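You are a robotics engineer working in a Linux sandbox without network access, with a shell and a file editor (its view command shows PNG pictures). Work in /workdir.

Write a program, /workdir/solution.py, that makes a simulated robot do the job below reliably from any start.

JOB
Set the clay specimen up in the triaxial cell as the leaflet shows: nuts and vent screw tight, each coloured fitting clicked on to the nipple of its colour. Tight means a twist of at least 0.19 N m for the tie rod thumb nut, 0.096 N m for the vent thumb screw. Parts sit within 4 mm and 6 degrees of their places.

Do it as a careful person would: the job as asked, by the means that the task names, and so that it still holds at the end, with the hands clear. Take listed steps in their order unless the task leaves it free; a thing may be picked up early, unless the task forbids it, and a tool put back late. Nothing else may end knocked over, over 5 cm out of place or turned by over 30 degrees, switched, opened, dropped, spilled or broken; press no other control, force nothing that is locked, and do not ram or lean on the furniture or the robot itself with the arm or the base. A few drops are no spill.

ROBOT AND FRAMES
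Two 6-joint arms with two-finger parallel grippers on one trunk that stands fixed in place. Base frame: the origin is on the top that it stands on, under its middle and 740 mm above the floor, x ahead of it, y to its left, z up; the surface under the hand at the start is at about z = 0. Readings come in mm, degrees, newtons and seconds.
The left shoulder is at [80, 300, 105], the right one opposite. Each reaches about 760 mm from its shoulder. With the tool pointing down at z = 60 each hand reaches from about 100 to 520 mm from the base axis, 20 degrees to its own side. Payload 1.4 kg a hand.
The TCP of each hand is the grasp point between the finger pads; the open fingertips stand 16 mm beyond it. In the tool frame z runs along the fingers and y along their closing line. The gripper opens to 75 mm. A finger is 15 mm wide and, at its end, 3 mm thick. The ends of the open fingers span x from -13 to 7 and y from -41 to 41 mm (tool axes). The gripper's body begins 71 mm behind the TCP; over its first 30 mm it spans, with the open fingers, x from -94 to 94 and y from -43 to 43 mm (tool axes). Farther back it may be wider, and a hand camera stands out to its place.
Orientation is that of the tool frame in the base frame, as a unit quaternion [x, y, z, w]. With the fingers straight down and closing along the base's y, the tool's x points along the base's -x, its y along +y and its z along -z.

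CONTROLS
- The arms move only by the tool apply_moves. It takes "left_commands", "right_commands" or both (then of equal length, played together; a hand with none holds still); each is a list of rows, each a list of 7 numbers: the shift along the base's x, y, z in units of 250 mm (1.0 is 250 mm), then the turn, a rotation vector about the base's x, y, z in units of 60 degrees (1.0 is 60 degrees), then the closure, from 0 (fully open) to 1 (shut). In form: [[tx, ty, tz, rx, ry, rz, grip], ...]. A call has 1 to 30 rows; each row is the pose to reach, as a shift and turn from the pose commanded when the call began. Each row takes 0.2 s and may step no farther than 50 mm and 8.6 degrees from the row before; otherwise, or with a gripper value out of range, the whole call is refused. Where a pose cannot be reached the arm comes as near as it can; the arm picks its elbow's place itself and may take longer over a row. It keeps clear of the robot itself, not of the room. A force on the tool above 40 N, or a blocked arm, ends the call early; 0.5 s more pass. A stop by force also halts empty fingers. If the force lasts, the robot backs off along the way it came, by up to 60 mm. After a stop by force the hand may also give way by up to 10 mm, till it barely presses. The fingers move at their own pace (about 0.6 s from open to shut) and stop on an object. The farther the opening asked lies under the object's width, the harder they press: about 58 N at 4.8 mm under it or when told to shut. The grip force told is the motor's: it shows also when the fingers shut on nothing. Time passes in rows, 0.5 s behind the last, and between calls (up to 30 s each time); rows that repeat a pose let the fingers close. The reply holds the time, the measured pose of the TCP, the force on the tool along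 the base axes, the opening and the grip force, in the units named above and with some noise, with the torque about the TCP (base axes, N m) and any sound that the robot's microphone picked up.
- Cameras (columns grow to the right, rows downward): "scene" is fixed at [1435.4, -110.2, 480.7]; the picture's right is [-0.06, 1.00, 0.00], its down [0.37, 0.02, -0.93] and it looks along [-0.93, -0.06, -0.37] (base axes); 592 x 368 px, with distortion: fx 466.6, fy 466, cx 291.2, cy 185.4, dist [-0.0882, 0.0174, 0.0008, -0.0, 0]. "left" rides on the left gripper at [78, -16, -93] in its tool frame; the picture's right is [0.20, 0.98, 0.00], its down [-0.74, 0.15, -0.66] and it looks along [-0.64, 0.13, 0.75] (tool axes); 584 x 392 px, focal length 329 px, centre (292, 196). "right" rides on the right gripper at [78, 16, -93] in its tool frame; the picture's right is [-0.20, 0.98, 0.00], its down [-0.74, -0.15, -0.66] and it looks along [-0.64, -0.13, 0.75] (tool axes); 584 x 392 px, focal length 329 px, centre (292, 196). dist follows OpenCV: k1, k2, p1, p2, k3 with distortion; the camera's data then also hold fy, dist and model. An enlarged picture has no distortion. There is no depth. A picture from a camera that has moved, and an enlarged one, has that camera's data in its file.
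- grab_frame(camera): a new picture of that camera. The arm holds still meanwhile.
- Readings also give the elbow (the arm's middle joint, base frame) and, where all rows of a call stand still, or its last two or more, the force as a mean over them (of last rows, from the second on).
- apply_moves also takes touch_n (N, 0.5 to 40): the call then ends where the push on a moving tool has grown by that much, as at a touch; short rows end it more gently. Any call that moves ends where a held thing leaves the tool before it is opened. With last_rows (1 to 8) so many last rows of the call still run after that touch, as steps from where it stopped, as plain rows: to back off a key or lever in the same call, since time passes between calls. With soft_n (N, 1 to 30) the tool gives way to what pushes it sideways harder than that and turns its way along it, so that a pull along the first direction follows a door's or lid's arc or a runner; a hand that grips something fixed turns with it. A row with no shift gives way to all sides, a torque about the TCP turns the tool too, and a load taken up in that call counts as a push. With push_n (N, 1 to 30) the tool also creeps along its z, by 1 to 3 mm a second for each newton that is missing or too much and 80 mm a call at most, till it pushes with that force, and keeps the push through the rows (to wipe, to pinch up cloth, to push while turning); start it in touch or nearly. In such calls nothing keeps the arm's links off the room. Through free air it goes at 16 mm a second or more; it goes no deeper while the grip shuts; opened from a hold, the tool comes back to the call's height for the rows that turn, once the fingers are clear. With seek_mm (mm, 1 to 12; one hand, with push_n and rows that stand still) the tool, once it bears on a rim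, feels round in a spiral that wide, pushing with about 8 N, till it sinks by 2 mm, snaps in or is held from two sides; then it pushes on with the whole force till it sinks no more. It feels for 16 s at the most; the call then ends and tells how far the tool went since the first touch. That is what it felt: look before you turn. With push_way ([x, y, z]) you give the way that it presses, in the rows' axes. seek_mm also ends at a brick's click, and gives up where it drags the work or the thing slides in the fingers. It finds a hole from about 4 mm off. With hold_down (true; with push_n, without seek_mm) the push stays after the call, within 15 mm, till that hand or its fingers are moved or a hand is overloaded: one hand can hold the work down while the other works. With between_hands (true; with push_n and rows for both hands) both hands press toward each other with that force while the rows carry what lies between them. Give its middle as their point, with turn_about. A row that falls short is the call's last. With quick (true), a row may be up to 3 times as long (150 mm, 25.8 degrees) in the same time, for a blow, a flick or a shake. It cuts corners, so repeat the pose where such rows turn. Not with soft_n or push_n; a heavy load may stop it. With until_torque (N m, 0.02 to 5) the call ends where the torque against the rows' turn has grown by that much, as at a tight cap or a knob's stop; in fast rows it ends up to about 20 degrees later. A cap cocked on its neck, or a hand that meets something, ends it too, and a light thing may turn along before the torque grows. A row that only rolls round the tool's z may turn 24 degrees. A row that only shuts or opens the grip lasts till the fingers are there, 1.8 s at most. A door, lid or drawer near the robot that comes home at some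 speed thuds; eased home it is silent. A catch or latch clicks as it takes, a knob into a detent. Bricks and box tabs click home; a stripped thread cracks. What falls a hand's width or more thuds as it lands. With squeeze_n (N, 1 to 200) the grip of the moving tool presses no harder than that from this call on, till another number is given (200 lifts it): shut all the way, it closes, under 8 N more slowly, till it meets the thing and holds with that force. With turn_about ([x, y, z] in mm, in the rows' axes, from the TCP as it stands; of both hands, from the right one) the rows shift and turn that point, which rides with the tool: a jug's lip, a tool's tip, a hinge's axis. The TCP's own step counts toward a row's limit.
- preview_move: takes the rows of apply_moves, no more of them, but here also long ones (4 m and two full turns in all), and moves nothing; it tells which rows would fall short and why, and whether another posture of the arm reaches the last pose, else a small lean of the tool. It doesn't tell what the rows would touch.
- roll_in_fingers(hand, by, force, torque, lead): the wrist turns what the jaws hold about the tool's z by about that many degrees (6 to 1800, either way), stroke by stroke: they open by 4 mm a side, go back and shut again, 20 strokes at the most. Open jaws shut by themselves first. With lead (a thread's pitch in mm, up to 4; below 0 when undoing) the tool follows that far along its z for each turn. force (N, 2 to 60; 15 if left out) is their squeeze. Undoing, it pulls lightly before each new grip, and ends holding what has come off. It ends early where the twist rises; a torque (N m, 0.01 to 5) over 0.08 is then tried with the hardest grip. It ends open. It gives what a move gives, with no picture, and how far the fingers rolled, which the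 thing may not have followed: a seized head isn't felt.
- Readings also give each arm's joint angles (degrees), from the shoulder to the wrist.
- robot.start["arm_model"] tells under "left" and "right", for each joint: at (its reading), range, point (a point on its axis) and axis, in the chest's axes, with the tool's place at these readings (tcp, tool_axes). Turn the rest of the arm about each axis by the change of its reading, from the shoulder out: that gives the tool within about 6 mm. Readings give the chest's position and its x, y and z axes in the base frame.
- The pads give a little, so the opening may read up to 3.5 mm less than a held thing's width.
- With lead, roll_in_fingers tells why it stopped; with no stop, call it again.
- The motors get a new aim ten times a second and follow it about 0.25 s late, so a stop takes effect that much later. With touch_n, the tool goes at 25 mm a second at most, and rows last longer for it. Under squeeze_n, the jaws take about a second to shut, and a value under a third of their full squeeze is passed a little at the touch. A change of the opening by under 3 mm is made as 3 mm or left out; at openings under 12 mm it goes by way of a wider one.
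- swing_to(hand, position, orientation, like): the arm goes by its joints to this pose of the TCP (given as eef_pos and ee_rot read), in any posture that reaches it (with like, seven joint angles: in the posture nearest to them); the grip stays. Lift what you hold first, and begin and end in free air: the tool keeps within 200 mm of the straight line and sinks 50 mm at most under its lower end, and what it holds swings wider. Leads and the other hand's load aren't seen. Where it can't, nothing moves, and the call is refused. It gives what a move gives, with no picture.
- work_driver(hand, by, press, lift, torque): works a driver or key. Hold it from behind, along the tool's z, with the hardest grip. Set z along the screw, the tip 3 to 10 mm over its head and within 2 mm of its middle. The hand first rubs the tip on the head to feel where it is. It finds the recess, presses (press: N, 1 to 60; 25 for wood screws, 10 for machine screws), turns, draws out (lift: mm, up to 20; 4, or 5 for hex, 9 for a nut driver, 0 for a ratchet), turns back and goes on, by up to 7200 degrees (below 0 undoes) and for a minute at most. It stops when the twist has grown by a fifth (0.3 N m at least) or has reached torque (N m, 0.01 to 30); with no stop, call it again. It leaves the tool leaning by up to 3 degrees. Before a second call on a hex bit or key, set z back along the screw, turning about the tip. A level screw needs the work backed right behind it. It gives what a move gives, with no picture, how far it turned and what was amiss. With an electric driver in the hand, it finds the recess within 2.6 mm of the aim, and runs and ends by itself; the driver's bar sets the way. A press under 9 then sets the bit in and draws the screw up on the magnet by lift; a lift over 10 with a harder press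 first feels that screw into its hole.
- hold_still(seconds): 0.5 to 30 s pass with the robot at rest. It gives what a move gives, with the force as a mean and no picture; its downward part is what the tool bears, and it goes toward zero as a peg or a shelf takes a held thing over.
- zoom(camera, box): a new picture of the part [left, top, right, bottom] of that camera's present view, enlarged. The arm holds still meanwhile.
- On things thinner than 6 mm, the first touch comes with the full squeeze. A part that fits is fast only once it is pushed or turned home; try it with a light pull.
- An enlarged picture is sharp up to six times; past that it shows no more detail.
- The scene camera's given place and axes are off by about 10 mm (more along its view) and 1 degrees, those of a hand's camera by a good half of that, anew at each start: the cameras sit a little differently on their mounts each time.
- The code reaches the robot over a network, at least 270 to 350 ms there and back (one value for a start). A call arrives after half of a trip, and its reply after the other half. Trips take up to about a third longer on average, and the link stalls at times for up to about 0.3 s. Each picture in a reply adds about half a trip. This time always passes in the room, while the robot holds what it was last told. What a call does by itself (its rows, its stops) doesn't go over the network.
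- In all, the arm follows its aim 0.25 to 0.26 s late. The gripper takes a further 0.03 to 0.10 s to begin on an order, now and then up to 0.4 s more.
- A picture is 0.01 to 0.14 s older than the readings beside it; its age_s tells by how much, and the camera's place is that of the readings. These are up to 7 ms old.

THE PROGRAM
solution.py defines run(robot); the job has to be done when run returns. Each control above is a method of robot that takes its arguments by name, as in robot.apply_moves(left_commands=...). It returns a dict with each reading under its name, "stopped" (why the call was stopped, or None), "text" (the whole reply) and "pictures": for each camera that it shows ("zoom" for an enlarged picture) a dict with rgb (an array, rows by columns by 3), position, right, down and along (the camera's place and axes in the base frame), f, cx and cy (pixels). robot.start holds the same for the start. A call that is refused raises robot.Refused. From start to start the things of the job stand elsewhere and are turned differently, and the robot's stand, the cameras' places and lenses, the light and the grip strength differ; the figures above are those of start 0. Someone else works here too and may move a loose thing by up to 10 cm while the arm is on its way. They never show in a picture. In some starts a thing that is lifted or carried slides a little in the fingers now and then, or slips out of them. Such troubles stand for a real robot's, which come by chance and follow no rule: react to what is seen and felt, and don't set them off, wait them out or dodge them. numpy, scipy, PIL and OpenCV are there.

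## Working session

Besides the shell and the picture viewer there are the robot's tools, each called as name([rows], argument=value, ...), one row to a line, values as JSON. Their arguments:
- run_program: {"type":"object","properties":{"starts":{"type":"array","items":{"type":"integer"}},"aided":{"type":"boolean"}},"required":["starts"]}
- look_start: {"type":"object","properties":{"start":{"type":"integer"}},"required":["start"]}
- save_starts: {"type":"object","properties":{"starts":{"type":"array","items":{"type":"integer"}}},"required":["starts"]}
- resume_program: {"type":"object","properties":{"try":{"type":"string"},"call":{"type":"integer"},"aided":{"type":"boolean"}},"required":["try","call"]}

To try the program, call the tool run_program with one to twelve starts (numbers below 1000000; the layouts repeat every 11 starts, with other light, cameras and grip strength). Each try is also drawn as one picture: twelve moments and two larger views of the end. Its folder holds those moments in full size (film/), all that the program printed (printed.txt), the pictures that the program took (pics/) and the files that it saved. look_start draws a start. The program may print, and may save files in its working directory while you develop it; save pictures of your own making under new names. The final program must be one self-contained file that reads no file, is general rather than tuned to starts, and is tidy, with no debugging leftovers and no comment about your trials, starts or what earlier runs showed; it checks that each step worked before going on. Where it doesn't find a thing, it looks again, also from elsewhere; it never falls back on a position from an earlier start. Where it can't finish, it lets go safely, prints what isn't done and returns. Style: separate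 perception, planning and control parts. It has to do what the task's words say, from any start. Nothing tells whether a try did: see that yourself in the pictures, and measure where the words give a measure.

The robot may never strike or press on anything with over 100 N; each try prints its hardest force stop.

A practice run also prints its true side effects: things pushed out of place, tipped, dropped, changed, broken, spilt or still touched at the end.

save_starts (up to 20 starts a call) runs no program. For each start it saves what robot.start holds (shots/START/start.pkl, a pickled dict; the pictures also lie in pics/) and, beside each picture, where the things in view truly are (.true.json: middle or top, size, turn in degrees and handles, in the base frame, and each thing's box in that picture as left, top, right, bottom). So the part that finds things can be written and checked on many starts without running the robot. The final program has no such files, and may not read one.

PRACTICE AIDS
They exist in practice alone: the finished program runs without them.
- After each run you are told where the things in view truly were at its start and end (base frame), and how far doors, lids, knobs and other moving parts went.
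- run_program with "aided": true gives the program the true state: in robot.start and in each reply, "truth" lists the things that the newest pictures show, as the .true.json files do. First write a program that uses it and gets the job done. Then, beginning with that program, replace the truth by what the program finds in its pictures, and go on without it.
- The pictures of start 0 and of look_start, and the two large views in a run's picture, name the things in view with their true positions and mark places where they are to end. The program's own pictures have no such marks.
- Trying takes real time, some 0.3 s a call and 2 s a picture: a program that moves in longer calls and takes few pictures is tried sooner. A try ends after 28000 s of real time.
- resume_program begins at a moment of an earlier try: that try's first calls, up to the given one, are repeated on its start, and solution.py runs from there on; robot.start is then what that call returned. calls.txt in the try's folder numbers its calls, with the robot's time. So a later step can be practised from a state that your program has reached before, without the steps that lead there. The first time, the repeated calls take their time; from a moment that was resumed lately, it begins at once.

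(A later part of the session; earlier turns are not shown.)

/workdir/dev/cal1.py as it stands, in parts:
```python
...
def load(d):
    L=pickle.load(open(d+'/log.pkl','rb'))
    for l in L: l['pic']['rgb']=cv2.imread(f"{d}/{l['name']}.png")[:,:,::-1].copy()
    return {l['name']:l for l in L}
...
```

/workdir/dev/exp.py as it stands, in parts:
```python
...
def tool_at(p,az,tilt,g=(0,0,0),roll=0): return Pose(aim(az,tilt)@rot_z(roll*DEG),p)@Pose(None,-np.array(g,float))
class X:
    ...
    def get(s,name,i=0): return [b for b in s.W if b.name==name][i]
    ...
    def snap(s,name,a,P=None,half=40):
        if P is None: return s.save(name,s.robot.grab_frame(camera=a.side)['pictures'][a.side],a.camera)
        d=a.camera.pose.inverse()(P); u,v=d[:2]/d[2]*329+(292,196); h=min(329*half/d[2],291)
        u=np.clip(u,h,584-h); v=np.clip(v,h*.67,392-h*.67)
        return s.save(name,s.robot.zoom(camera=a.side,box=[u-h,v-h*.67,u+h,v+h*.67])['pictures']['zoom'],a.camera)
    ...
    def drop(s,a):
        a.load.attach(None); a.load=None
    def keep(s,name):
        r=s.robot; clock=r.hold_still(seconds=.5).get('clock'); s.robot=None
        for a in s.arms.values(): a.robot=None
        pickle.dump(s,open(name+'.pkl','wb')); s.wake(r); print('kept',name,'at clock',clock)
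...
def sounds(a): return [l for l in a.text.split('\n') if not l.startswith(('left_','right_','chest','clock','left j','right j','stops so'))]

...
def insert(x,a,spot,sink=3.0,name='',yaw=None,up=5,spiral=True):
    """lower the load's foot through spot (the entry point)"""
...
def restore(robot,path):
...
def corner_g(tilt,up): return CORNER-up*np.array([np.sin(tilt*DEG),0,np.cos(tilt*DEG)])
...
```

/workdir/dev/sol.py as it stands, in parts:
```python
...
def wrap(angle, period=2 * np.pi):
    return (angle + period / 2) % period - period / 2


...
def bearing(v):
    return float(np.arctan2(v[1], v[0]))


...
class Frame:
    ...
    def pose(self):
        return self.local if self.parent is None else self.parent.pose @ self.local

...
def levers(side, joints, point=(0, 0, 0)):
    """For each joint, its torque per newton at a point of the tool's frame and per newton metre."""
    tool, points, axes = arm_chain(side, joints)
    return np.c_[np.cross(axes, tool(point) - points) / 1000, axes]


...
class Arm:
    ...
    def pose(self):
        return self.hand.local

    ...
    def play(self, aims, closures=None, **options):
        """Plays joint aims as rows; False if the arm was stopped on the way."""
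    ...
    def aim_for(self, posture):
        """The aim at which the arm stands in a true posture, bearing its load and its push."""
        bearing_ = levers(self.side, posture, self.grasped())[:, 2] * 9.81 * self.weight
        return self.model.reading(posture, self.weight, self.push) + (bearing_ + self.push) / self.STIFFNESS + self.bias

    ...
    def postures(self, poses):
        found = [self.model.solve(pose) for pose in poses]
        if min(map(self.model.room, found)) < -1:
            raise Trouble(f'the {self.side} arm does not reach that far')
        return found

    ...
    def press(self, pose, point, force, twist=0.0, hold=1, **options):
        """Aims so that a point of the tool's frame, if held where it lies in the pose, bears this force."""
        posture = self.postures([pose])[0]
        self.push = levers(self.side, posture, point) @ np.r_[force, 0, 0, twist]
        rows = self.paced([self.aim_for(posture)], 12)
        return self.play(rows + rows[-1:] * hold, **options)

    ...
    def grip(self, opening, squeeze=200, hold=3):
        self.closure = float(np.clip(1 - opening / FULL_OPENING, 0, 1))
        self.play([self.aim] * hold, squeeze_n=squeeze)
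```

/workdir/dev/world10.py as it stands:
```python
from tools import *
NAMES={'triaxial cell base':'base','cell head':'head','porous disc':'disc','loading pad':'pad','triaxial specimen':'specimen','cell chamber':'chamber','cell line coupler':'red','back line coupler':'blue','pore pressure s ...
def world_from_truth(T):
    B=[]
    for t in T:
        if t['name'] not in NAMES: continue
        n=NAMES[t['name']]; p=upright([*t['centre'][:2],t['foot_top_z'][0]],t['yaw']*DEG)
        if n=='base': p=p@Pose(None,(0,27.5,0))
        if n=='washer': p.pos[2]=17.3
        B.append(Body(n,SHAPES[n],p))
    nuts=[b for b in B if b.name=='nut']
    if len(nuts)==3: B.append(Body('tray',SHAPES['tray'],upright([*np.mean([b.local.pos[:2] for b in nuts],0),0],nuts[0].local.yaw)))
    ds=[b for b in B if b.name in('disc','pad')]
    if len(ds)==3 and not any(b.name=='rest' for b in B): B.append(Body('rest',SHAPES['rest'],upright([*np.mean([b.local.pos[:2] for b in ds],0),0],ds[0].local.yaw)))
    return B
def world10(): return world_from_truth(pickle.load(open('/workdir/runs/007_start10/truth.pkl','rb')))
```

```bash
cd /workdir; cat src/g_plan.py src/h_arm.py
```

```text
# =====================================================================================
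# Planning: clearances and paths
# =====================================================================================
FINGERS = {sign: finger_shape(sign) for sign in (1, -1)}
PALMS = {side: palm_shape(side) for side in SIDE_SIGN}
FULL_OPENING = 75.0
LINK_RADIUS, OWN_RADIUS = 39.0, 62.0


class Space:
    """The room that one arm has among the bodies, with a given opening and load.

    `load` is a shape and its pose in the tool's frame. The hand may touch the bodies in
    `by_hand` and the load those in `by_load` (None there stands for the table).
    """

    def __init__(self, model, bodies, opening, load=None, by_hand=(), by_load=()):
        self.model = model
        self.movers = [(FINGERS[sign], Pose(None, (0, sign * opening / 2, 0)), by_hand) for sign in FINGERS]
        self.movers.append((PALMS[model.side], Pose(), ()))
        if load:
            self.movers.append((*load, by_load))
        self.bodies = [(body, body.pose.inverse(), body.pose(body.shape.skin)) for body in bodies]
        self.middles = np.array([body.pose(body.shape.middle) for body in bodies])
        self.extents = np.array([body.shape.extent for body in bodies])

    def hand_gap(self, tool, limit):
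        """How near the hand and its load come to anything, if it is nearer than the limit."""
        for shape, local, allowed in self.movers:
            pose = tool @ local
            points, back = pose(shape.skin), pose.inverse()
            if None not in allowed:
                limit = min(limit, points[:, 2].min())
            apart = np.linalg.norm(self.middles - pose(shape.middle), axis=1) - self.extents - shape.extent
            for i in np.flatnonzero(apart < limit):
                body, inverse, skin = self.bodies[i]
                if body not in allowed:
                    limit = min(body.shape.gap(inverse(points), limit), shape.gap(back(skin), limit))
        return limit

    def gap(self, joints, limit):
        tool, (root, shoulder, elbow, bend, wrist, _), axes = self.model.chain(joints)
        knee = elbow + np.cross(bend - elbow, axes[2]) / 10
        ends = ((shoulder, elbow, 6), (elbow - 10 * axes[2], elbow + 10 * axes[2], 2), (knee, bend, 9),
                (bend, wrist, 3), (wrist, wrist + 50 * unit(np.cross(axes[2], bend - wrist)), 2))
        links = np.vstack([np.linspace(*end) for end in ends])
        near = min(limit + LINK_RADIUS, links[:, 2].min())
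        for body, inverse, _ in self.bodies:
            if body.shape.bounds[1][2] + body.pose.pos[2] > links[:, 2].min() - near:
                near = body.shape.gap(inverse(links), near)
        near -= LINK_RADIUS
        if joints[2] > 110:
            own = np.vstack([np.linspace(root * (1, 1, 0), root, 4), np.linspace(shoulder, elbow, 9)])
            near = PALMS[self.model.side].gap(tool.inverse()(own), near + OWN_RADIUS) - OWN_RADIUS
        return self.hand_gap(tool, near)

    def sweep(self, a, b):
        """About how far any part of the hand moves between two postures."""
        return float(np.abs(b - a) @ (600, 600, 520, 330, 260, 150)) * DEG

    def passable(self, a, b, margin):
        """Whether the straight way between two postures keeps the margin."""
        length, done = max(self.sweep(a, b), 1e-6), 0.0
        while done < length:
            gap = self.gap(a + (b - a) * done / length, 90)
            if gap < margin:
                return False
            done += max(gap - margin / 2, 5)
        return True

    def route(self, start, goal, margin):
        """Postures that lead from start to goal in straight steps, or None."""
        margin = min(margin, self.gap(start, 50) - 1, self.gap(goal, 50) - 1)
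        if self.passable(start, goal, margin):
            return [start, goal]
        chance = np.random.default_rng(0)
        trees = [[[start]], [[goal]]]
        for turn in range(600):
            own, other = trees[turn % 2], trees[1 - turn % 2]
            wish = start + (goal - start) * chance.uniform(-0.2, 1.2)
            wish = wish + chance.normal((0, -14, -5, 0, 0, 0), (15, 15, 15, 20, 15, 25)) * (1 + turn / 200)
            wish = np.clip(wish, JOINT_LOW + (8, 8, 20, 8, 8, 8), JOINT_HIGH - 8)
            branch = min(own, key=lambda path: self.sweep(path[-1], wish))
            step = branch[-1] + (wish - branch[-1]) * min(1, chance.uniform(60, 400) / self.sweep(branch[-1], wish))
            if self.gap(step, 50) < margin or not self.passable(branch[-1], step, margin):
                continue
            own.append(branch + [step])
            facing = min(other, key=lambda path: self.sweep(path[-1], step))
            if self.passable(step, facing[-1], margin):
                path = own[-1] + facing[::-1]
                return self.straighten(path[::-1] if turn % 2 else path, margin)
        return None

    def straighten(self, path, margin):
        if len(path) <= 2:
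            return path
        last = next((i for i in range(len(path) - 1, 1, -1) if self.passable(path[0], path[i], margin)), 1)
        return [path[0]] + self.straighten(path[last:], margin)


# =====================================================================================
# Control
# =====================================================================================
class Trouble(Exception):
    """A step did not work out."""


def between(a, b, share):
    """A pose on the straight way from a to b."""
    return Pose(rot_of(share * turn_of(b.rot @ a.rot.T)) @ a.rot, a.pos + share * (b.pos - a.pos))


def apart(a, b):
    """The distance and the angle in degrees between two poses."""
    return norm(a.pos - b.pos), norm(turn_of(a.rot @ b.rot.T)) / DEG


class Arm:
    """Moves one arm to true poses and keeps the frames of its hand up to date.

    The joints are springs, so a force is made by aiming past the wanted posture.
    """
    PLAY = np.array([0.13, 0.05, 0.05, 0.05, 0.05, 0.05])
    STIFFNESS = np.array([80.0, 80, 80, 10, 10, 10]) * DEG
    FRICTION = np.array([0.15, 0.4, 0.15, 0.25, 0.25, 0.15])

    def __init__(self, robot, side):
        self.robot, self.side = robot, side
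        self.model = ArmModel(side)
        self.hand = Frame(Pose())
        self.camera = Frame(camera_mount(side), self.hand)
        self.fingers = [Body('finger', FINGERS[sign], Pose(), self.hand) for sign in FINGERS]
        self.palm = Body('palm', PALMS[side], Pose(), self.hand)
        self.load, self.weight, self.push = None, 0.0, np.zeros(6)
        self.closure, self.slack, self.joints = 0.0, np.zeros(6), None
        self.bias = np.zeros(6)
        self.note(robot.start)
        self.aim, self.in_step = self.joints, False

    def note(self, reply):
        def value(name):
            return np.array(reply[f'{self.side}_{name}'], float)

        self.read = Pose(Rotation.from_quat(value('ee_rot')).as_matrix(), value('eef_pos'))
        joints = np.delete(value('joint angles'), 2)
        rough = tool_pose(self.side, joints)
        slopes = levers(self.side, joints).T * [[1000 * DEG], [1000 * DEG], [1000 * DEG], [1], [1], [1]]
        miss = np.r_[self.read.pos - rough.pos, turn_of(self.read.rot @ rough.rot.T) / DEG]
        joints += np.linalg.solve(slopes.T @ slopes + np.eye(6), slopes.T @ miss)
        if self.joints is not None:
            self.slack = np.clip(self.slack + (joints - self.joints) / self.PLAY, -1, 1)
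        self.joints = joints
        self.force = value('mean force' if f'{self.side}_mean force' in reply else 'ft_force')
        self.torque, self.opening, self.squeeze = value('ft_torque'), value('gripper_width'), value('gripper_force')
        self.stopped, self.text = reply.get('stopped'), reply.get('text', '')
        for finger, sign in zip(self.fingers, FINGERS):
            finger.local = Pose(None, (0, sign * self.opening / 2, 0))
        self.locate()

    def locate(self):
        self.factors = self.model.factors(self.joints, self.slack, self.weight, self.push)
        self.posture = self.model.true_joints(self.joints, self.factors)
        self.hand.local = self.model.chain(self.posture)[0]

    @property
    def pose(self):
        return self.hand.local

    @property
    def lag(self):
        return self.aim - self.joints

    def play(self, aims, closures=None, **options):
        """Plays joint aims as rows; False if the arm was stopped on the way."""
        closures = [self.closure] * len(aims) if closures is None else closures
        for first in range(0, len(aims), 30):
            start, rows = tool_pose(self.side, self.aim), []
            for aim_, self.closure in zip(aims[first:first + 30], closures[first:]):
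                pose = tool_pose(self.side, aim_)
                rows.append([*((pose.pos - start.pos) / 250), *(turn_of(pose.rot @ start.rot.T) / (60 * DEG)),
                             self.closure])
            self.note(self.robot.apply_moves(**{self.side + '_commands': rows}, **options))
            if 'out of reach' in self.text:
                self.stopped = self.stopped or 'out of reach'
            self.aim = self.joints if self.stopped else aim_
            if self.stopped:
                self.in_step = False
                return False
        return True

    def paced(self, aims, pace):
        """Rows about `pace` millimetres apart that lead from the present aim through the given ones."""
        way = [self.aim]
        for aim_ in aims:
            way += list(np.linspace(way[-1], aim_, 2 + int(np.abs(aim_ - way[-1]).max() / 1.5))[1:])
        poses = [tool_pose(self.side, aim_) for aim_ in way]
        marks = np.cumsum([0] + [max(distance, 5.5 * angle) + 1e-9 for distance, angle in map(apart, poses, poses[1:])])
        places = np.linspace(0, marks[-1], 2 + int(marks[-1] / pace))[1:]
        return list(np.transpose([np.interp(places, marks, column) for column in np.transpose(way)]))

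    def resync(self):
        """After a stop the robot's aim is unknown; a swing in free air sets it anew."""
        if not self.in_step:
            pose = tool_pose(self.side, self.joints)
            self.aim, self.in_step = self.joints, True
            self.note(self.robot.swing_to(hand=self.side, position=pose.pos.tolist(),
                                          orientation=Rotation.from_matrix(pose.rot).as_quat().tolist(),
                                          like=np.insert(self.joints, 2, 0).tolist()))

    def aim_for(self, posture):
        """The aim at which the arm stands in a true posture, bearing its load and its push."""
        bearing_ = levers(self.side, posture, self.grasped())[:, 2] * 9.81 * self.weight
        return self.model.reading(posture, self.weight, self.push) + (bearing_ + self.push) / self.STIFFNESS + self.bias

    def grasped(self):
        """The middle of the load in the tool's frame."""
        return self.load.local(self.load.shape.middle) if self.load else np.zeros(3)

    def postures(self, poses):
        found = [self.model.solve(pose) for pose in poses]
        if min(map(self.model.room, found)) < -1:
            raise Trouble(f'the {self.side} arm does not reach that far')
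        return found

    def follow(self, postures, pace, hold=0, **options):
        """Goes through true postures, ending a little past the last to make up for friction."""
        self.bias, self.push = np.zeros(6), np.zeros(6)
        aims = [self.aim_for(posture) for posture in postures]
        self.bias = self.FRICTION * np.clip(aims[-1] - (aims[-2] if len(aims) > 1 else self.aim), -1, 1)
        rows = self.paced(aims[:-1] + [aims[-1] + self.bias], pace)
        return self.play(rows + rows[-1:] * hold, **options)

    def line(self, pose, pace=15.0, hold=0, **options):
        """Moves the tool in a straight line."""
        distance, angle = apart(self.pose, pose)
        shares = np.linspace(0, 1, 2 + int(max(distance, 5 * angle) / 10))[1:]
        return self.follow(self.postures([between(self.pose, pose, s) for s in shares]), pace, hold, **options)

    def steer(self, pose, point, rise=0.0, last=None):
        """One step towards a pose that also draws a point of the tool's frame on to its vertical.

        The wrist does the drawing, as its friction is the least. `rise` is the share of the
        error in height that the shoulder makes up.
        """
        miss = (last or pose)(point) - self.pose(point)
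        slopes = levers(self.side, self.posture, point)[:, :3].T * 1000 * DEG
        self.bias[3:5] += 0.6 * np.linalg.solve(slopes[:2, 3:5], miss[:2])
        self.bias[1] += rise * miss[2] / slopes[2, 1]
        self.bias = np.clip(self.bias, -2, 2)
        return self.play(self.paced([self.aim_for(self.postures([pose])[0])], 10))

    def settle(self, pose, point=(0, 0, 0), within=0.6, height=1.5, tries=6):
        """Draws a point of the tool's frame to where it lies in a pose a few millimetres off."""
        for _ in range(tries):
            miss = pose(point) - self.pose(point)
            if norm(miss[:2]) < within and abs(miss[2]) < height or norm(miss) > 15:
                break
            self.steer(pose, point, 0.6 * (abs(miss[2]) > 0.7 * height))
        return norm(pose(point) - self.pose(point))

    def press(self, pose, point, force, twist=0.0, hold=1, **options):
        """Aims so that a point of the tool's frame, if held where it lies in the pose, bears this force."""
        posture = self.postures([pose])[0]
        self.push = levers(self.side, posture, point) @ np.r_[force, 0, 0, twist]
        rows = self.paced([self.aim_for(posture)], 12)
        return self.play(rows + rows[-1:] * hold, **options)

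    def believe(self):
        """Keeps the correction that a fit made to the hand's frame, for the moves nearby."""
        self.model.trim = Pose()
        self.model.trim = self.model.chain(self.posture)[0].inverse() @ self.pose

    def grip(self, opening, squeeze=200, hold=3):
        self.closure = float(np.clip(1 - opening / FULL_OPENING, 0, 1))
        self.play([self.aim] * hold, squeeze_n=squeeze)
```

```bash
cd /workdir; cat dev/exp.py; cat solution.py
```

```text
import sys; sys.path.insert(0,'/workdir/dev')
from world10 import *
import time
def known_world(T):
    B=world_from_truth(T)
    for t in T:
        if t['name']=='leaflet': B.append(Body('leaflet',SHAPES['leaflet'],upright([*t['centre'][:2],0],t['yaw']*DEG)))
    B.append(Body('trunk',SHAPES['trunk'],Pose()))
    return B
def tool_at(p,az,tilt,g=(0,0,0),roll=0): return Pose(aim(az,tilt)@rot_z(roll*DEG),p)@Pose(None,-np.array(g,float))
class X:
    """experiments on start 10 with the known calibration"""
    def __init__(s,robot,st=10):
        s.robot=robot; K=pickle.load(open(f'/workdir/dev/known{st}.pkl','rb'))
        s.W=known_world(pickle.load(open('/workdir/runs/007_start10/truth.pkl','rb')))
        s.get('base').local=upright((409,-94.2,0),144.62*DEG)@Pose(None,(0,27.5,0))
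        s.scene=Frame(Pose(*K['scene'])); s.arms={}; s.n=0
        for side in('left','right'):
            a=s.arms[side]=Arm(robot,side); a.model.adopt(K[side]['values']); a.model.covariance=K[side]['cov']; a.camera.local=Pose(*K[side]['mount']); a.locate()
        s.L,s.R=s.arms['left'],s.arms['right']; s.log=[]
    def get(s,name,i=0): return [b for b in s.W if b.name==name][i]
    def space(s,a,opening=None,**k):
        return Space(a.model,[b for b in s.W if b is not a.load],a.opening if opening is None else opening,a.load and (a.load.shape,a.load.local),**k)
    def go(s,a,pose,margin=15,pace=35):
        a.model.trim=Pose(); a.locate()
        sp=s.space(a); q=a.postures([pose])[0]; g=sp.gap(a.posture,50),sp.gap(q,50); assert min(g)>1,g
        a.resync(); r=sp.route(a.posture,q,margin); ok=a.follow(r,pace,hold=1)
        if not ok: print('STOP go',a.stopped)
    def save(s,name,p,frame):
        cv2.imwrite(name+'.png',p['rgb'][:,:,::-1])
        s.log.append(dict(name=name,pic={k:v for k,v in p.items() if k!='rgb'},cam=(frame.pose.rot,frame.pose.pos),hands={k:(a.pose.rot,a.pose.pos,a.opening) for k,a in s.arms.items()}))
        pickle.dump(s.log,open('log.pkl','wb')); return View(p,Frame(frame.pose))
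    def snap(s,name,a,P=None,half=40):
        if P is None: return s.save(name,s.robot.grab_frame(camera=a.side)['pictures'][a.side],a.camera)
        d=a.camera.pose.inverse()(P); u,v=d[:2]/d[2]*329+(292,196); h=min(329*half/d[2],291)
        u=np.clip(u,h,584-h); v=np.clip(v,h*.67,392-h*.67)
        return s.save(name,s.robot.zoom(camera=a.side,box=[u-h,v-h*.67,u+h,v+h*.67])['pictures']['zoom'],a.camera)
    def zoom(s,name,P,half=110):
        d=s.scene.pose.inverse()(P); x=d[:2]/d[2]; r2=x@x; u,v=x*(1-.088*r2+.017*r2*r2)*466+(291,185); h=466*half/d[2]
        u=np.clip(u,h,592-h); v=np.clip(v,h*.62,368-h*.62)
        return s.save(name,s.robot.zoom(camera='scene',box=[u-h,v-h*.62,u+h,v+h*.62])['pictures']['zoom'],s.scene)
    def look(s,name,a,targets,P,half=50,doubt=spread((2,2,0),0),scene=True,held=spread((1.5,1.5,1.5),(2,2,0)),anchors=(),eye=None,hand=2.5):
        if isinstance(s.robot,Dry): return
        a.note(s.robot.hold_still(seconds=1.0)); a.model.trim=Pose(); a.locate()
        vs=[s.snap(name+'_h',a,P,half)]+([s.zoom(name+'_s',P,max(half*1.5,105))] if scene else [])
        vs[0].frame=a.camera; vs[0].screens=a.fingers
        if scene: vs[1].screens=[a.palm]
        if eye:
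            vs.append(s.snap(name+'_e',eye,P,max(half*1.3,105))); vs[-1].frame=eye.camera; vs[-1].screens=[a.palm]+eye.fingers
        B=list(targets)+list(anchors)+([a.load] if a.load else [])
        free={a.hand:a.model.doubt(a.joints,a.factors)+spread(hand,.3),**{b:doubt for b in targets}}
        if eye: free[eye.hand]=spread(.4,.05)
        if a.load: free[a.load]=held
        f=Fit([(vs[0],B)]+[(v,B+a.fingers) for v in vs[1:]],free,s.W)
        if anchors: f.scan(a.hand,free[a.hand],1500)
        if a.load: f.scan(a.load,held)
        for b in targets: f.scan(b,doubt)
        f.refine((6,4,3,2,2)); d=f.drift().reshape(-1,6)/[1,1,1,DEG,DEG,DEG]
        for fr,dd in zip(f.frames,d): print('  look',name,getattr(fr,'name','hand'),dd,'sd',np.sqrt(np.diag(f.covariance(fr)))[:3],['%.2f/%d'%f.support(fr if isinstance(fr,Body) else (list(anchors)+[None])[0],v) for v in vs])
        a.believe()
        if eye: eye.believe()
        for v,(_,bb),t in zip(vs,f.sights,'hse'): cv2.imwrite(f'{name}_{t}o.png',draw(v,bb,s.W))
        return f
    def hold(s,a,b):
        b.attach(a.hand); a.load=b
    def drop(s,a):
        a.load.attach(None); a.load=None
    def keep(s,name):
        r=s.robot; clock=r.hold_still(seconds=.5).get('clock'); s.robot=None
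        for a in s.arms.values(): a.robot=None
        pickle.dump(s,open(name+'.pkl','wb')); s.wake(r); print('kept',name,'at clock',clock)
    def wake(s,r):
        s.robot=r
        for a in s.arms.values(): a.robot=r
        return s
    def show(s,a,tag='',want=None):
        lag=a.lag
        print(tag,'pos',a.pose.pos,'' if want is None else f'err {a.pose.pos-want.pos} {turn_of(a.pose.rot@want.rot.T)/DEG}','lag',lag,'F',a.force,'T',a.torque,'w',a.opening,a.squeeze,a.stopped or '')
class Dry:
    """kinematic stand-in for the robot"""
    class Refused(Exception): pass
    def __init__(s,st=10):
        s.start=pickle.load(open(f'/workdir/shots/{st}/start.pkl','rb')); s.r=dict(s.start); s.rows=0; s.calls=0
    def apply_moves(s,**k):
        s.calls+=1
        for side in('left','right'):
            rows=k.get(side+'_commands')
            if not rows: continue
            R=np.array(rows); s.rows+=len(R); assert len(R)<=30
            prev=np.zeros(7)
            for r in R:
                assert norm(r[:3]-prev[:3])*250<=50*(3 if k.get('quick') else 1),'step'; assert norm(turn_of(rot_of(r[3:6]*60*DEG)@rot_of(prev[3:6]*60*DEG).T))/DEG<=8.6*(3 if k.get('quick') else 1),'turn'; prev=r
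            s.r[side+'_eef_pos']=np.array(s.r[side+'_eef_pos'])+R[-1,:3]*250
            s.r[side+'_ee_rot']=(Rotation.from_rotvec(R[-1,3:6]*60*DEG)*Rotation.from_quat(s.r[side+'_ee_rot'])).as_quat()
            s.r[side+'_gripper_width']=75*(1-R[-1,6])
            q=solve_joints(side,Pose(Rotation.from_quat(s.r[side+'_ee_rot']).as_matrix(),s.r[side+'_eef_pos']))
            if q is not None: s.r[side+'_joint angles']=np.insert(q,2,0)
        return dict(s.r,stopped=None,text='')
    def swing_to(s,hand,position,orientation,like=None):
        s.r[hand+'_eef_pos']=np.array(position); s.r[hand+'_ee_rot']=np.array(orientation); return dict(s.r,stopped=None,text='')
    def hold_still(s,**k): return dict(s.r,stopped=None,text='')
    def grab_frame(s,camera): return s.start
    def zoom(s,camera,box): return dict(pictures=dict(zoom=s.start['pictures'][camera]))
def best_az(x,a,p,tilt,g,opening,lifts=(0,),load=None,skip=(),azs=range(-180,180,5),off=0,by_hand=(),cap=25):
    res=[]; sp=Space(a.model,[b for b in x.W if b not in skip],opening,load,by_hand=by_hand)
    for az in azs:
        qs=[a.model.solve(tool_at(p+UP*h+off*heading((az+90)*DEG),az,tilt,g)) for h in lifts]; room=min(map(a.model.room,qs))
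        if room>3:
            gap=min(sp.gap(q,cap) for q in qs); res.append((gap/cap+min(room,20)/40-max(abs(q[5]) for q in qs)/600,az,gap,room))
    r=max(res); print('  best az',np.round(r,2)); return r[1]
def pick(x,a,b,h,tilt,g,opening,squeeze=200,up=40,az=None,off=0,half=45,back=0,lift=None,weight=0):
    if az is None: az=best_az(x,a,b.pose.pos+UP*h,tilt,g,opening,(0,up),skip=[b],off=off,by_hand=[None])
    tool=lambda: tool_at(b.pose.pos+UP*h+off*heading((az+90)*DEG),az,tilt,g)
    d=UP*up-back*heading(az*DEG)
    a.grip(opening); x.go(a,tool().shifted(d)); x.look(f'pick{b.name[:4]}{x.n}',a,[b],b.pose.pos+UP*h*.7,half); x.n+=1
    a.line(tool().shifted(d*.6),10); a.line(tool(),8); a.settle(tool()); x.show(a,'at '+b.name,tool())
    a.grip(0,squeeze,hold=6); x.show(a,'gripped',tool()); x.hold(a,b)
    b.local.pos[1]=round(b.local.pos[1]/42)*42
    a.weight=weight; T=a.pose.shifted(UP*(lift or up)); a.line(T,10,hold=2); x.show(a,'lifted',T)
    return az
def hover_for(a,goal):
    """tool pose that puts the load at goal (keeping the load's present yaw)"""
    return upright(goal,a.load.pose.yaw)@a.load.local.inverse()
def sounds(a): return [l for l in a.text.split('\n') if not l.startswith(('left_','right_','chest','clock','left j','right j','stops so'))]

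def foot(a): return a.load.local.pos
def insert(x,a,spot,sink=3.0,name='',yaw=None,up=5,spiral=True):
    """lower the load's foot through spot (the entry point)"""
    T=lambda h: upright(spot+UP*h,a.load.pose.yaw if yaw is None else yaw)@a.load.local.inverse()
    G=T(0); P=foot(a); z=lambda: a.load.pose.pos[2]-spot[2]
    a.line(G.shifted(UP*up),6); a.settle(G.shifted(UP*up),P,0.5,3)
    h=up; tr=[]
    while z()>-sink and h>-sink-4:
        h-=1; a.steer(G.shifted(UP*h),P); tr.append(np.round(a.load.pose.pos-spot,1).tolist())
    print(' insert',name,tr)
    if z()>-sink+1 and spiral:
        here=G.shifted(UP*z()); a.bias[:]=0; a.press(here,P,(0,0,-3.5)); print('  pressed',a.load.pose.pos-spot)
        for k in range(6):
            if z()<-sink: break
            rows=[a.aim_for(a.postures([here.shifted((2+k+i/10)*heading(i*2*np.pi/10))])[0]) for i in range(10)]
            a.play(rows); print('  spiral',k,a.load.pose.pos-spot)
    return z()<-sink+1,G

def restore(robot,path):
    x=pickle.load(open('/workdir/runs/'+path+'.pkl','rb')).wake(robot); x.log=[]
    K=pickle.load(open('/workdir/dev/known10.pkl','rb'))
    for a in x.arms.values():
        if len(a.model.values)!=33 or not hasattr(a.model,'elbow_limit'):
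            a.model=ArmModel(a.side); a.model.adopt(K[a.side]['values']); a.model.covariance=K[a.side]['cov']; a.camera.local=Pose(*K[a.side]['mount']); a.locate()
        if isinstance(robot,Dry):
            T=tool_pose(a.side,a.aim); robot.r.update({a.side+'_eef_pos':T.pos,a.side+'_ee_rot':Rotation.from_matrix(T.rot).as_quat(),a.side+'_joint angles':np.insert(a.aim,2,0),a.side+'_gripper_width':a.opening})
    return x
def lowest(rot,opening=0):
    pts=np.vstack([np.vstack(FINGERS[s].corners)+(0,s*opening/2,0) for s in FINGERS]); return pts[(pts@rot.T)[:,2].argmin()]
def set_down(x,a,goal,force=3,opening=None,name='',yaw=None,up=6):
    G=upright(goal,a.load.pose.yaw if yaw is None else yaw)@a.load.local.inverse(); P=foot(a); b=a.load
    a.line(G.shifted(UP*up),6); a.settle(G.shifted(UP*up),P,.7,3); tr=[]
    for h in np.arange(up-1.5,-3,-1.5): a.steer(G.shifted(UP*h),P); tr.append(np.round(b.pose.pos-goal,1).tolist())
    print(' down',name,tr); w=a.weight
    a.bias[:]=0; a.press(G,P,(0,0,-force)); print('   pressed',b.pose.pos-goal,'lean',b.pose.lean/DEG)
    a.weight=0; a.press(G,P,(0,0,0)); print('   eased',b.pose.pos-goal)
    a.grip(opening); x.drop(a); x.show(a,'open',G); b.local=upright(goal,b.local.yaw)

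def tip_pose(rot,p): return Pose(rot,p-rot@lowest(rot))
def best_tip(x,a,pts,skip=(),verbose=True):
    sp=Space(a.model,x.W,0,by_hand=skip); res=[]
    az0=bearing(pts[0]-arm_root(a.side))/DEG
    for az in az0+np.arange(-20,21,10):
        for tilt in range(35,71,4):
            for roll in (-100,-85,-70,-55,-40,0,40,55,70,85,100):
                R=aim(az,tilt)@rot_z(roll*DEG); qs=[a.model.solve(tip_pose(R,p)) for p in pts]; room=min(map(a.model.room,qs))
                if room>0:
                    gap=min(sp.gap(q,8) for q in qs)
                    if gap>2: res.append((min(room,25)+gap,az,tilt,roll,room,gap))
    res.sort(reverse=True)
    if verbose: print(np.round(res[:3],1))
    return res and aim(res[0][1],res[0][2])@rot_z(res[0][3]*DEG)
def hook_pose(corner,az,depth=6,tilt=55,roll=-90):
    R=aim(az,tilt)@rot_z(roll*DEG); P=np.array([6.2,0,15.4]); low=lowest(R); 
    T=Pose(R,(0,0,0)); f=heading(az*DEG); tip=R@P; z=(R@low)[2]
    pos=corner+f*depth-tip; pos[2]=-z
    return Pose(R,pos)
def why(x,a,T,opening=None,limit=10):
    q=a.model.solve(T); out=[("room",round(float(a.model.room(q)),1))]
    if q is None: return out
    for b in x.W:
        if b is a.load: continue
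        sp=Space(a.model,[b],a.opening if opening is None else opening,a.load and (a.load.shape,a.load.local)); movers=sp.movers
        for k,m in enumerate(movers):
            sp.movers=[(m[0],m[1],[None])]; g=sp.hand_gap(T,limit)
            if g<limit: out.append((b.name,['f+','f-','palm','load'][k],round(float(g),1)))
        sp.movers=[]; g=sp.gap(q,limit)
        if g<limit-.01: out.append((b.name,'links',round(float(g),1)))
    out.append(('palm z',round(T(PALMS[a.side].skin)[:,2].min(),1)))
    return out
def best_turn(x,a,goal,lifts=(0,15),by_load=(None,),yaws=None,by_hand=(),cap=20):
    sp=x.space(a,by_load=by_load,by_hand=by_hand); res=[]
    for yaw in (np.arange(0,360,3) if yaws is None else yaws)*DEG:
        qs=[a.model.solve(upright(goal+UP*h,yaw)@a.load.local.inverse()) for h in lifts]; room=min(map(a.model.room,qs))
        if room>2:
            gap=min(sp.gap(q,cap) for q in qs); res.append((gap/cap+min(room,20)/40-max(abs(q[5]) for q in qs)/600,yaw,gap,room))
    r=max(res); print('  best turn',np.round(r,2),'az',bearing((upright(goal,r[1])@a.load.local.inverse()).axis)/DEG); return r[1]
def hover(a,goal,yaw): return upright(goal,yaw)@a.load.local.inverse()
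def pad_pose(p,az,tilt,roll,opening=75):
    sgn=1 if roll<0 else -1
    R=aim(az,tilt)@rot_z(roll*DEG); P=np.array([6.2,sgn*(opening/2-.36),15.4]); pos=p-R@P; pos[2]=p[2]-(R@lowest(R,opening))[2]
    return Pose(R,pos),P
def peg_pose(a,p,az,lean):
    """tool pose with the held ram's lowest point at height p[2], its axis over p at z=8"""
    L=a.load.local; t0=np.arccos(-(L.rot[2,2]))/DEG
    R=aim(az,t0+lean); ax=R@L.rot[:,2]; foot_=R@L.pos
    z=p[2]+6*np.sqrt(1-ax[2]**2); s=(8-z)/ax[2]
    pos=np.r_[p[:2]-(foot_+s*ax)[:2],z-foot_[2]]
    return Pose(R,pos)
def end_pose(B,d,tilt,z=1.5,op=75):
    R=aim(B.yaw/DEG-180,tilt); P=np.array([6.2,0,15.4]); p=B((100-d,0,0)); pos=p-R@P; pos[2]=z-(R@lowest(R,op))[2]; return Pose(R,pos)
def end_tilt(a,B,d=14,room=9):
    return next((t for t in range(14,48,1) if a.model.room(a.model.solve(end_pose(B,d,t)))>room),47)
CORNER=np.array([6.2,0,15.4])
def corner_g(tilt,up): return CORNER-up*np.array([np.sin(tilt*DEG),0,np.cos(tilt*DEG)])
def gap_az(x): return wrap(x.get('base').pose.yaw+(-90+120+180)*DEG)/DEG
def yaw_for(a,az):
    """load yaw that gives the hand's closing line the heading az+90"""
    y=a.load.local.inverse().rot[:,1]; return (az+90)*DEG-bearing(y)
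def stack(x,a,seat,anchors,name,rise=10,opening=44,force=2):
    base=x.get('base'); az=gap_az(x); f=heading(az*DEG); C=base.pose((0,0,seat)); b=a.load
    G=lambda: hover(a,C,yaw_for(a,az)); P=foot(a)
    print(why(x,a,G().shifted(UP*rise),limit=6))
    x.go(a,G().shifted(UP*rise-85*f),12,30); a.settle(G().shifted(UP*rise-85*f),P,1,2)
    x.look(name+'0',a,[],C-45*f,95,anchors=anchors,held=spread((1.5,.5,1.5),(2,6,0))); P=foot(a); print('  held',b.local.pos,b.pose.lean/DEG)
    T=G().shifted(UP*rise-85*f); a.settle(T,(-60,0,-60),.7,2); tr=[]
    for d in (80,72,64,56,48,40,32,24,16,8,0):
        T0,T=T,G().shifted(UP*rise-d*f); a.steer(T,(-60,0,-60),.4,T0); tr.append([d,round((a.pose((-60,0,-60))-T((-60,0,-60)))@heading((az+90)*DEG),1),round(float(np.abs(a.lag[2:]).max()),1)])
    print('   in',np.array(tr).T[1:])
    x.look(name+'1',a,[],C,60,anchors=anchors,held=spread((1,.5,1),(2,3,0))); print('  held',b.local.pos,b.pose.lean/DEG)
    set_down(x,a,C,force,opening,name,yaw_for(a,az),up=6); x.zoom(name+'2',C); x.snap(name+'2h',a)
    T=T0=a.pose; tr=[]
    for u,d in ((3,2),(6,5),(9,9),(12,15),(15,22),(18,30),(18,40),(18,50)):
        T1=T.shifted(UP*u-d*f); a.steer(T1,P,.4,T0); T0=T1; tr.append([round((a.pose(P)-T1(P))@heading((az+90)*DEG),1),round((a.pose(P)-T1(P))[2],1),round(float(np.abs(a.lag[2:]).max()),1)])
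    print('   out',np.array(tr).T); a.line(T.shifted(UP*20-110*f),12)
    x.look(name+'3',a,[b],C,70,anchors=anchors,doubt=spread((2,2,.3),(.3,.3,0))); print('  off',b.pose.pos-C)

def eye_pose(x,e,target,dist=350):
    res=[]; sp=x.space(e); M=e.camera.local
    for b in range(70,135,5):
        for tilt in range(20,50,4):
            R=aim(b+180,tilt); el=(tilt-50-12)*DEG
            cam=target+dist*(heading(b*DEG)*np.cos(el)-UP*np.sin(el)*.6); T=Pose(R,cam-R@M.pos); q=e.model.solve(T); room=e.model.room(q)
            if room>5 and sp.gap(q,40)>30: res.append((min(room,15)/15-abs(b-95)/40-abs(tilt-34)/30,b,tilt,T))
    r=max(res,key=lambda r:r[0]); print('eye',r[:3],r[3].pos); return r[3]
def post_eye(x,e,target,anchors):
    e.grip(75); x.go(e,eye_pose(x,e,target),20,35)
    if isinstance(x.robot,Dry): return
    e.note(x.robot.hold_still(seconds=2)); v=x.snap('eye',e); v.frame=e.camera; v.screens=e.fingers
    w=x.snap('eye2',e,target,115); w.frame=e.camera; w.screens=e.fingers
    free={e.hand:e.model.doubt(e.joints,e.factors)+spread(3,.3)}
    f=Fit([(v,anchors),(w,anchors)],free,x.W); f.scan(e.hand,free[e.hand],1500); f.refine((6,4,3,2,2)); e.believe()
    print('eye',f.drift()/[1,1,1,DEG,DEG,DEG],np.sqrt(np.diag(f.covariance(e.hand)))[:3],f.support()); cv2.imwrite('eye_o.png',draw(v,anchors,x.W))
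COST=np.array([1.0,2.0,1.3,.35,.35,.2])
def steer6(a,pose,point,last=None,lever=(10,10,30),wz=.4,gain=.6,move=True):
    ref=last or pose
    miss=np.r_[ref(point)-a.pose(point),turn_of(ref.rot@a.pose.rot.T)]
    J=levers(a.side,a.posture,point).T*np.array([1000,1000,1000,1,1,1])[:,None]*DEG
    w=np.r_[1,1,wz,lever]; A=J*w[:,None]
    a.bias=np.clip(a.bias+gain*np.linalg.solve(A.T@A+np.diag(COST**2),A.T@(w*miss)),-2,2)
    return a.play(a.paced([a.aim_for(a.postures([pose])[0])],10))
def err6(a,T,P): return np.r_[a.pose(P)-T(P),turn_of(a.pose.rot@T.rot.T)/DEG].round(1)
def in_hand(x,a,name,held=spread(2,(3,5,2)),half=80):
    if isinstance(x.robot,Dry): return
    b=a.load; v=x.snap(name,a,b.pose(b.shape.middle),half); v.frame=a.camera; v.screens=a.fingers
    f=Fit([(v,[b])],{b:held},[]); f.scan(b,held,1500); f.refine((6,4,3,2,2)); print('  in hand',name,f.drift()/[1,1,1,DEG,DEG,DEG],'%.2f/%d'%f.support())
def onto(x,a,spot,az,anchors,name,depth=5,eye=None):
    """thread the held ring on to a rod whose top is at spot"""
    G=lambda h: hover(a,spot+UP*h,yaw_for(a,az)); L=(8,8,3)
    x.go(a,G(14),12,30); in_hand(x,a,name+'i',spread((2,2,2),(3,6,0)),30); P=foot(a); T0=a.pose
    for h in (10,8,8): steer6(a,G(h),P,T0,L); T0=G(h)
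    x.look(name,a,[],spot+UP*5,45,anchors=anchors,held=spread(.5,(1,2,0)),eye=eye); P=foot(a); T0=G(8); tr=[]
    for h in (7,6,5,4,3,2,1,0,-1,-2,-3,-4,-5,-6,-7,-8)[:depth+8]: steer6(a,G(h),P,T0,L,wz=.4 if h>1 else 0); T0=G(h); tr.append((a.pose(P)-spot).round(1))
    print(np.array(tr).T); return G
import sys; sys.path.insert(0,'/workdir/dev')
from exp import *
def run(robot):
    x=restore(robot,'046_start10/s23'); a=x.R; e=x.L; base=x.get('base'); ch=x.get('chamber'); head=x.get('head'); C=base.pose.pos; anch=[base,ch,head]
    w=x.get('washer',0); spot=base.pose((*RODS[0],198)); n0=a.load; x.drop(a); n0.local=upright((243,18,8)); a.line(a.pose.shifted(UP*22),10)
    n=x.get('nut',1); pick(x,a,n,11,45,corner_g(45,4.5),40,20,up=25,back=10,half=40,lift=35)
    G=onto(x,a,spot,65,anch+[w],'n0',eye=e); x.zoom('z1',spot,50); x.snap('e1',e,spot,40); x.keep('s24')
```

```bash
cd /workdir; cat dev/world10.py dev/tools.py dev/dry.py dev/feas.py dev/build.py; tail -5 runs/047_start10/calls.txt; ls runs/047_start10; python3 -c "
import json
T=json.load(open('shots/10/pics/'+sorted(__import__('os').listdir('shots/10/pics'))[-1])) if 0 else None
import os; print(os.listdir('shots/10'),os.listdir('shots/10/pics'))"
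```

```text
from tools import *
NAMES={'triaxial cell base':'base','cell head':'head','porous disc':'disc','loading pad':'pad','triaxial specimen':'specimen','cell chamber':'chamber','cell line coupler':'red','back line coupler':'blue','pore pressure sensor':'yellow','tie rod thumb nut':'nut','tie rod washer':'washer','loading ram':'ram','vent thumb screw':'vent screw','disc rest':'rest'}
def world_from_truth(T):
    B=[]
    for t in T:
        if t['name'] not in NAMES: continue
        n=NAMES[t['name']]; p=upright([*t['centre'][:2],t['foot_top_z'][0]],t['yaw']*DEG)
        if n=='base': p=p@Pose(None,(0,27.5,0))
        if n=='washer': p.pos[2]=17.3
        B.append(Body(n,SHAPES[n],p))
    nuts=[b for b in B if b.name=='nut']
    if len(nuts)==3: B.append(Body('tray',SHAPES['tray'],upright([*np.mean([b.local.pos[:2] for b in nuts],0),0],nuts[0].local.yaw)))
    ds=[b for b in B if b.name in('disc','pad')]
    if len(ds)==3 and not any(b.name=='rest' for b in B): B.append(Body('rest',SHAPES['rest'],upright([*np.mean([b.local.pos[:2] for b in ds],0),0],ds[0].local.yaw)))
    return B
def world10(): return world_from_truth(pickle.load(open('/workdir/runs/007_start10/truth.pkl','rb')))
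import sys; sys.path.insert(0,'/workdir/dev')
from sol import *
import pickle, json
np.set_printoptions(precision=2,suppress=True,linewidth=170)
def draw(view,bodies,screens=(),sc=1,color=None):
    im=cv2.resize(view.rgb[:,:,::-1].copy(),None,fx=sc,fy=sc,interpolation=cv2.INTER_CUBIC)
    for b in bodies:
        e=Edges(view,b,[*bodies,*screens],4)
        if not len(e): continue
        e.search(2); g,t=e.misfit(1.5)
        for p,k in zip(e.pixels,t):
            p=((p+.5)*sc-.5).round().astype(int)
            cv2.circle(im,tuple(p.tolist()),1 if sc>1 else 0,color or ((255,0,255) if k>.25 else (0,0,255)),-1)
    return im
def sheet(name,ims,cols=3):
    h=max(i.shape[0] for i in ims); w=max(i.shape[1] for i in ims)
    M=np.zeros((h*((len(ims)+cols-1)//cols),w*cols,3),np.uint8)
    for k,i in enumerate(ims): M[k//cols*h:k//cols*h+i.shape[0],k%cols*w:k%cols*w+i.shape[1]]=i
    cv2.imwrite(f'/workdir/v/{name}.png',M)
def loadlog(run):
    import glob
    d=glob.glob(f'/workdir/runs/{run:03d}_*')[0]
    L=pickle.load(open(d+'/log.pkl','rb'))
    for l in L: l['pic']['rgb']=cv2.imread(f"{d}/{l['name']}.png")[:,:,::-1].copy()
    return {l['name']:l for l in L},d
def shift_search(view,bodies,reach,screens=(),blur=2.0):
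    g=cv2.GaussianBlur(view.rgb.astype(np.float32),(0,0),1.0)
    gx,gy=cv2.Sobel(g,cv2.CV_32F,1,0)/8,cv2.Sobel(g,cv2.CV_32F,0,1)/8
    mag=np.sqrt((gx**2+gy**2).sum(2))
    maps=[]
    for k in range(8):
        a=k*np.pi/8; d=np.linalg.norm(gx*np.cos(a)+gy*np.sin(a),axis=2)
        m=(d/(mag+1e-3))**8*np.clip((mag-2)/10,0,1)
        m=cv2.GaussianBlur(m,(0,0),blur); m-=cv2.GaussianBlur(m,(0,0),4*blur)
        maps.append(np.pad(m,reach))
    S=np.zeros((2*reach+1,)*2,np.float32)
    for b in bodies:
        e=Edges(view,b,[*bodies,*screens],5)
        for p,n in zip(e.pixels.round().astype(int),e.normals):
            S+=maps[int(round(np.arctan2(n[1],n[0])/np.pi*8))%8][p[1]:p[1]+2*reach+1,p[0]:p[0]+2*reach+1]
    i=np.unravel_index(S.argmax(),S.shape)
    return np.array([i[1]-reach,i[0]-reach]),S.max()
import os,runpy,sys; os.makedirs('/tmp/dry',exist_ok=True); os.chdir('/tmp/dry'); sys.path.insert(0,'/workdir/dev')
from exp import Dry,Arm
Arm.STIFFNESS=Arm.STIFFNESS*1e4
r=Dry(); runpy.run_path('/workdir/solution.py')['run'](r); print('calls',r.calls,'rows',r.rows)
from exp import *
def layout(s):
    T=json.load(open(f'/workdir/shots/{s}/pics/000_scene.true.json'))['things']
    for side in('left','right'):
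        for t in json.load(open(f'/workdir/shots/{s}/pics/000_{side}.true.json'))['things']:
            if not any(u['name']==t['name'] and u['centre']==t['centre'] for u in T): T.append(t)
    return known_world(T)
def tool_at(p,az,tilt,g=(0,0,0)): return Pose(aim(az,tilt),p)@Pose(None,-np.array(g,float))
def table(model,W,p,opening,tilts,g=(0,0,0),lift=0,by_hand=(),azs=range(-180,180,10),minroom=4):
    sp=Space(model,W,opening,by_hand=by_hand)
    for tilt in tilts:
        row=[]
        for az in azs:
            qs=[model.solve(tool_at(p+UP*h,az,tilt,g)) for h in {0,lift}]
            if min(map(model.room,qs))<minroom: continue
            gap=min(sp.gap(q,30) for q in qs)
            if gap>0: row.append(f'{az}:{gap:.0f}')
        if row: print('   tilt',tilt,' '.join(row))
if __name__=='__main__':
  for s in map(int,sys.argv[1:]):
    W=layout(s); base=[b for b in W if b.name=='base'][0]; C=base.pose.pos
    W=[b for b in W if b.name not in('chamber','specimen','disc','pad')]
    print('layout',s,'C',C,'n',base.pose.yaw/DEG-90)
    for side in('right','left'):
        M=ArmModel(side)
        for name,z,g in(('disc1',42,(0,0,9)),('spec',100,(0,0,0)),('disc2',126,(0,0,9))):
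            print(' ',side,name)
            table(M,W,C+UP*z,44,range(-60,76,5),g,lift=15,azs=range(-180,180,5))
import glob,sys
parts=sorted(glob.glob('/workdir/src/[a-z]_*.py'))
txt=''.join(open(p).read() for p in parts)
open('/workdir/dev/sol.py','w').write(txt)
if len(sys.argv)>1: open('/workdir/solution.py','w').write(txt)
883 1298.0 s apply_moves
884 1299.1 s apply_moves
885 1299.5 s zoom
886 1300.1 s zoom
887 1301.7 s hold_still
calls.txt
e1.png
film
film.png
log.pkl
n0_e.png
n0_eo.png
n0_h.png
n0_ho.png
n0_s.png
n0_so.png
n0i.png
picknut13_h.png
picknut13_ho.png
picknut13_s.png
picknut13_so.png
pics
printed.txt
s24.pkl
solution.py
z1.png
['start.pkl', 'pics'] ['000_scene.png', '000_left.json', '000_left.png', '000_scene.json', '000_scene.true.json', '000_right.true.json', '000_right.png', '000_left.true.json', '000_right.json']
```

```bash
cd /workdir; cat > solution.py <<'EOF'
import sys; sys.path.insert(0,'/workdir/dev')
from exp import *
def arc(a,centre,az0,az1,tilt,g,force=0,step=6,hold=2,**k):
    n=int(abs(az1-az0)/step)+1; aims=[]; a.bias[:]=0
    for az in np.linspace(az0,az1,n+1)[1:]:
        q=a.postures([tool_at(centre,az,tilt,g)])[0]; a.push=levers(a.side,q,g)@np.r_[0,0,-force,0,0,0]; aims.append(a.aim_for(q))
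    return a.play(aims+aims[-1:]*hold,**k)
def state(a,g,centre):
    y=a.pose.rot[:,1]; return np.r_[a.pose(g)-centre,wrap(bearing(y)-np.pi/2)/DEG,np.arccos(-a.pose.rot[2,2])/DEG].round(1),a.lag.round(1),a.torque[2],a.force[2],a.opening,a.stopped or '',sounds(a)
def run(robot):
    x=restore(robot,'047_start10/s24'); a=x.R; e=x.L; base=x.get('base')
    spot=base.pose((*RODS[0],198)); n=a.load; g=n.local((0,0,11)); print('g',g,corner_g(45,4.5)); x.drop(a)
    z=a.pose(g)[2]; print(*state(a,g,spot))
    for k in range(8):
        c=np.r_[spot[:2],z]
        arc(a,c,65,-25,45,g,3); print('cw ',*state(a,g,spot))
        z=a.pose(g)[2]; c=np.r_[spot[:2],z]; a.press(tool_at(c,-25,45,g),g,(0,0,0))
        a.grip(36,20,2); print('  open',*state(a,g,spot))
        if k in(0,3,7): x.snap(f'e{k}',e,spot,40)
        arc(a,c,-25,65,45,g,0,8); print('  back',*state(a,g,spot)); a.grip(0,20,4); print('  grip',*state(a,g,spot))
    x.keep('s25')
EOF
python3 dev/dry.py | tail -3
```

```text
  grip [-0.2  0.4  9.8 65.1 45. ] [ 0. -0.  0. -0.  0.  0.] 0.0 0.6 0.0  ['']
kept s25 at clock 0.0
calls 40 rows 320
```

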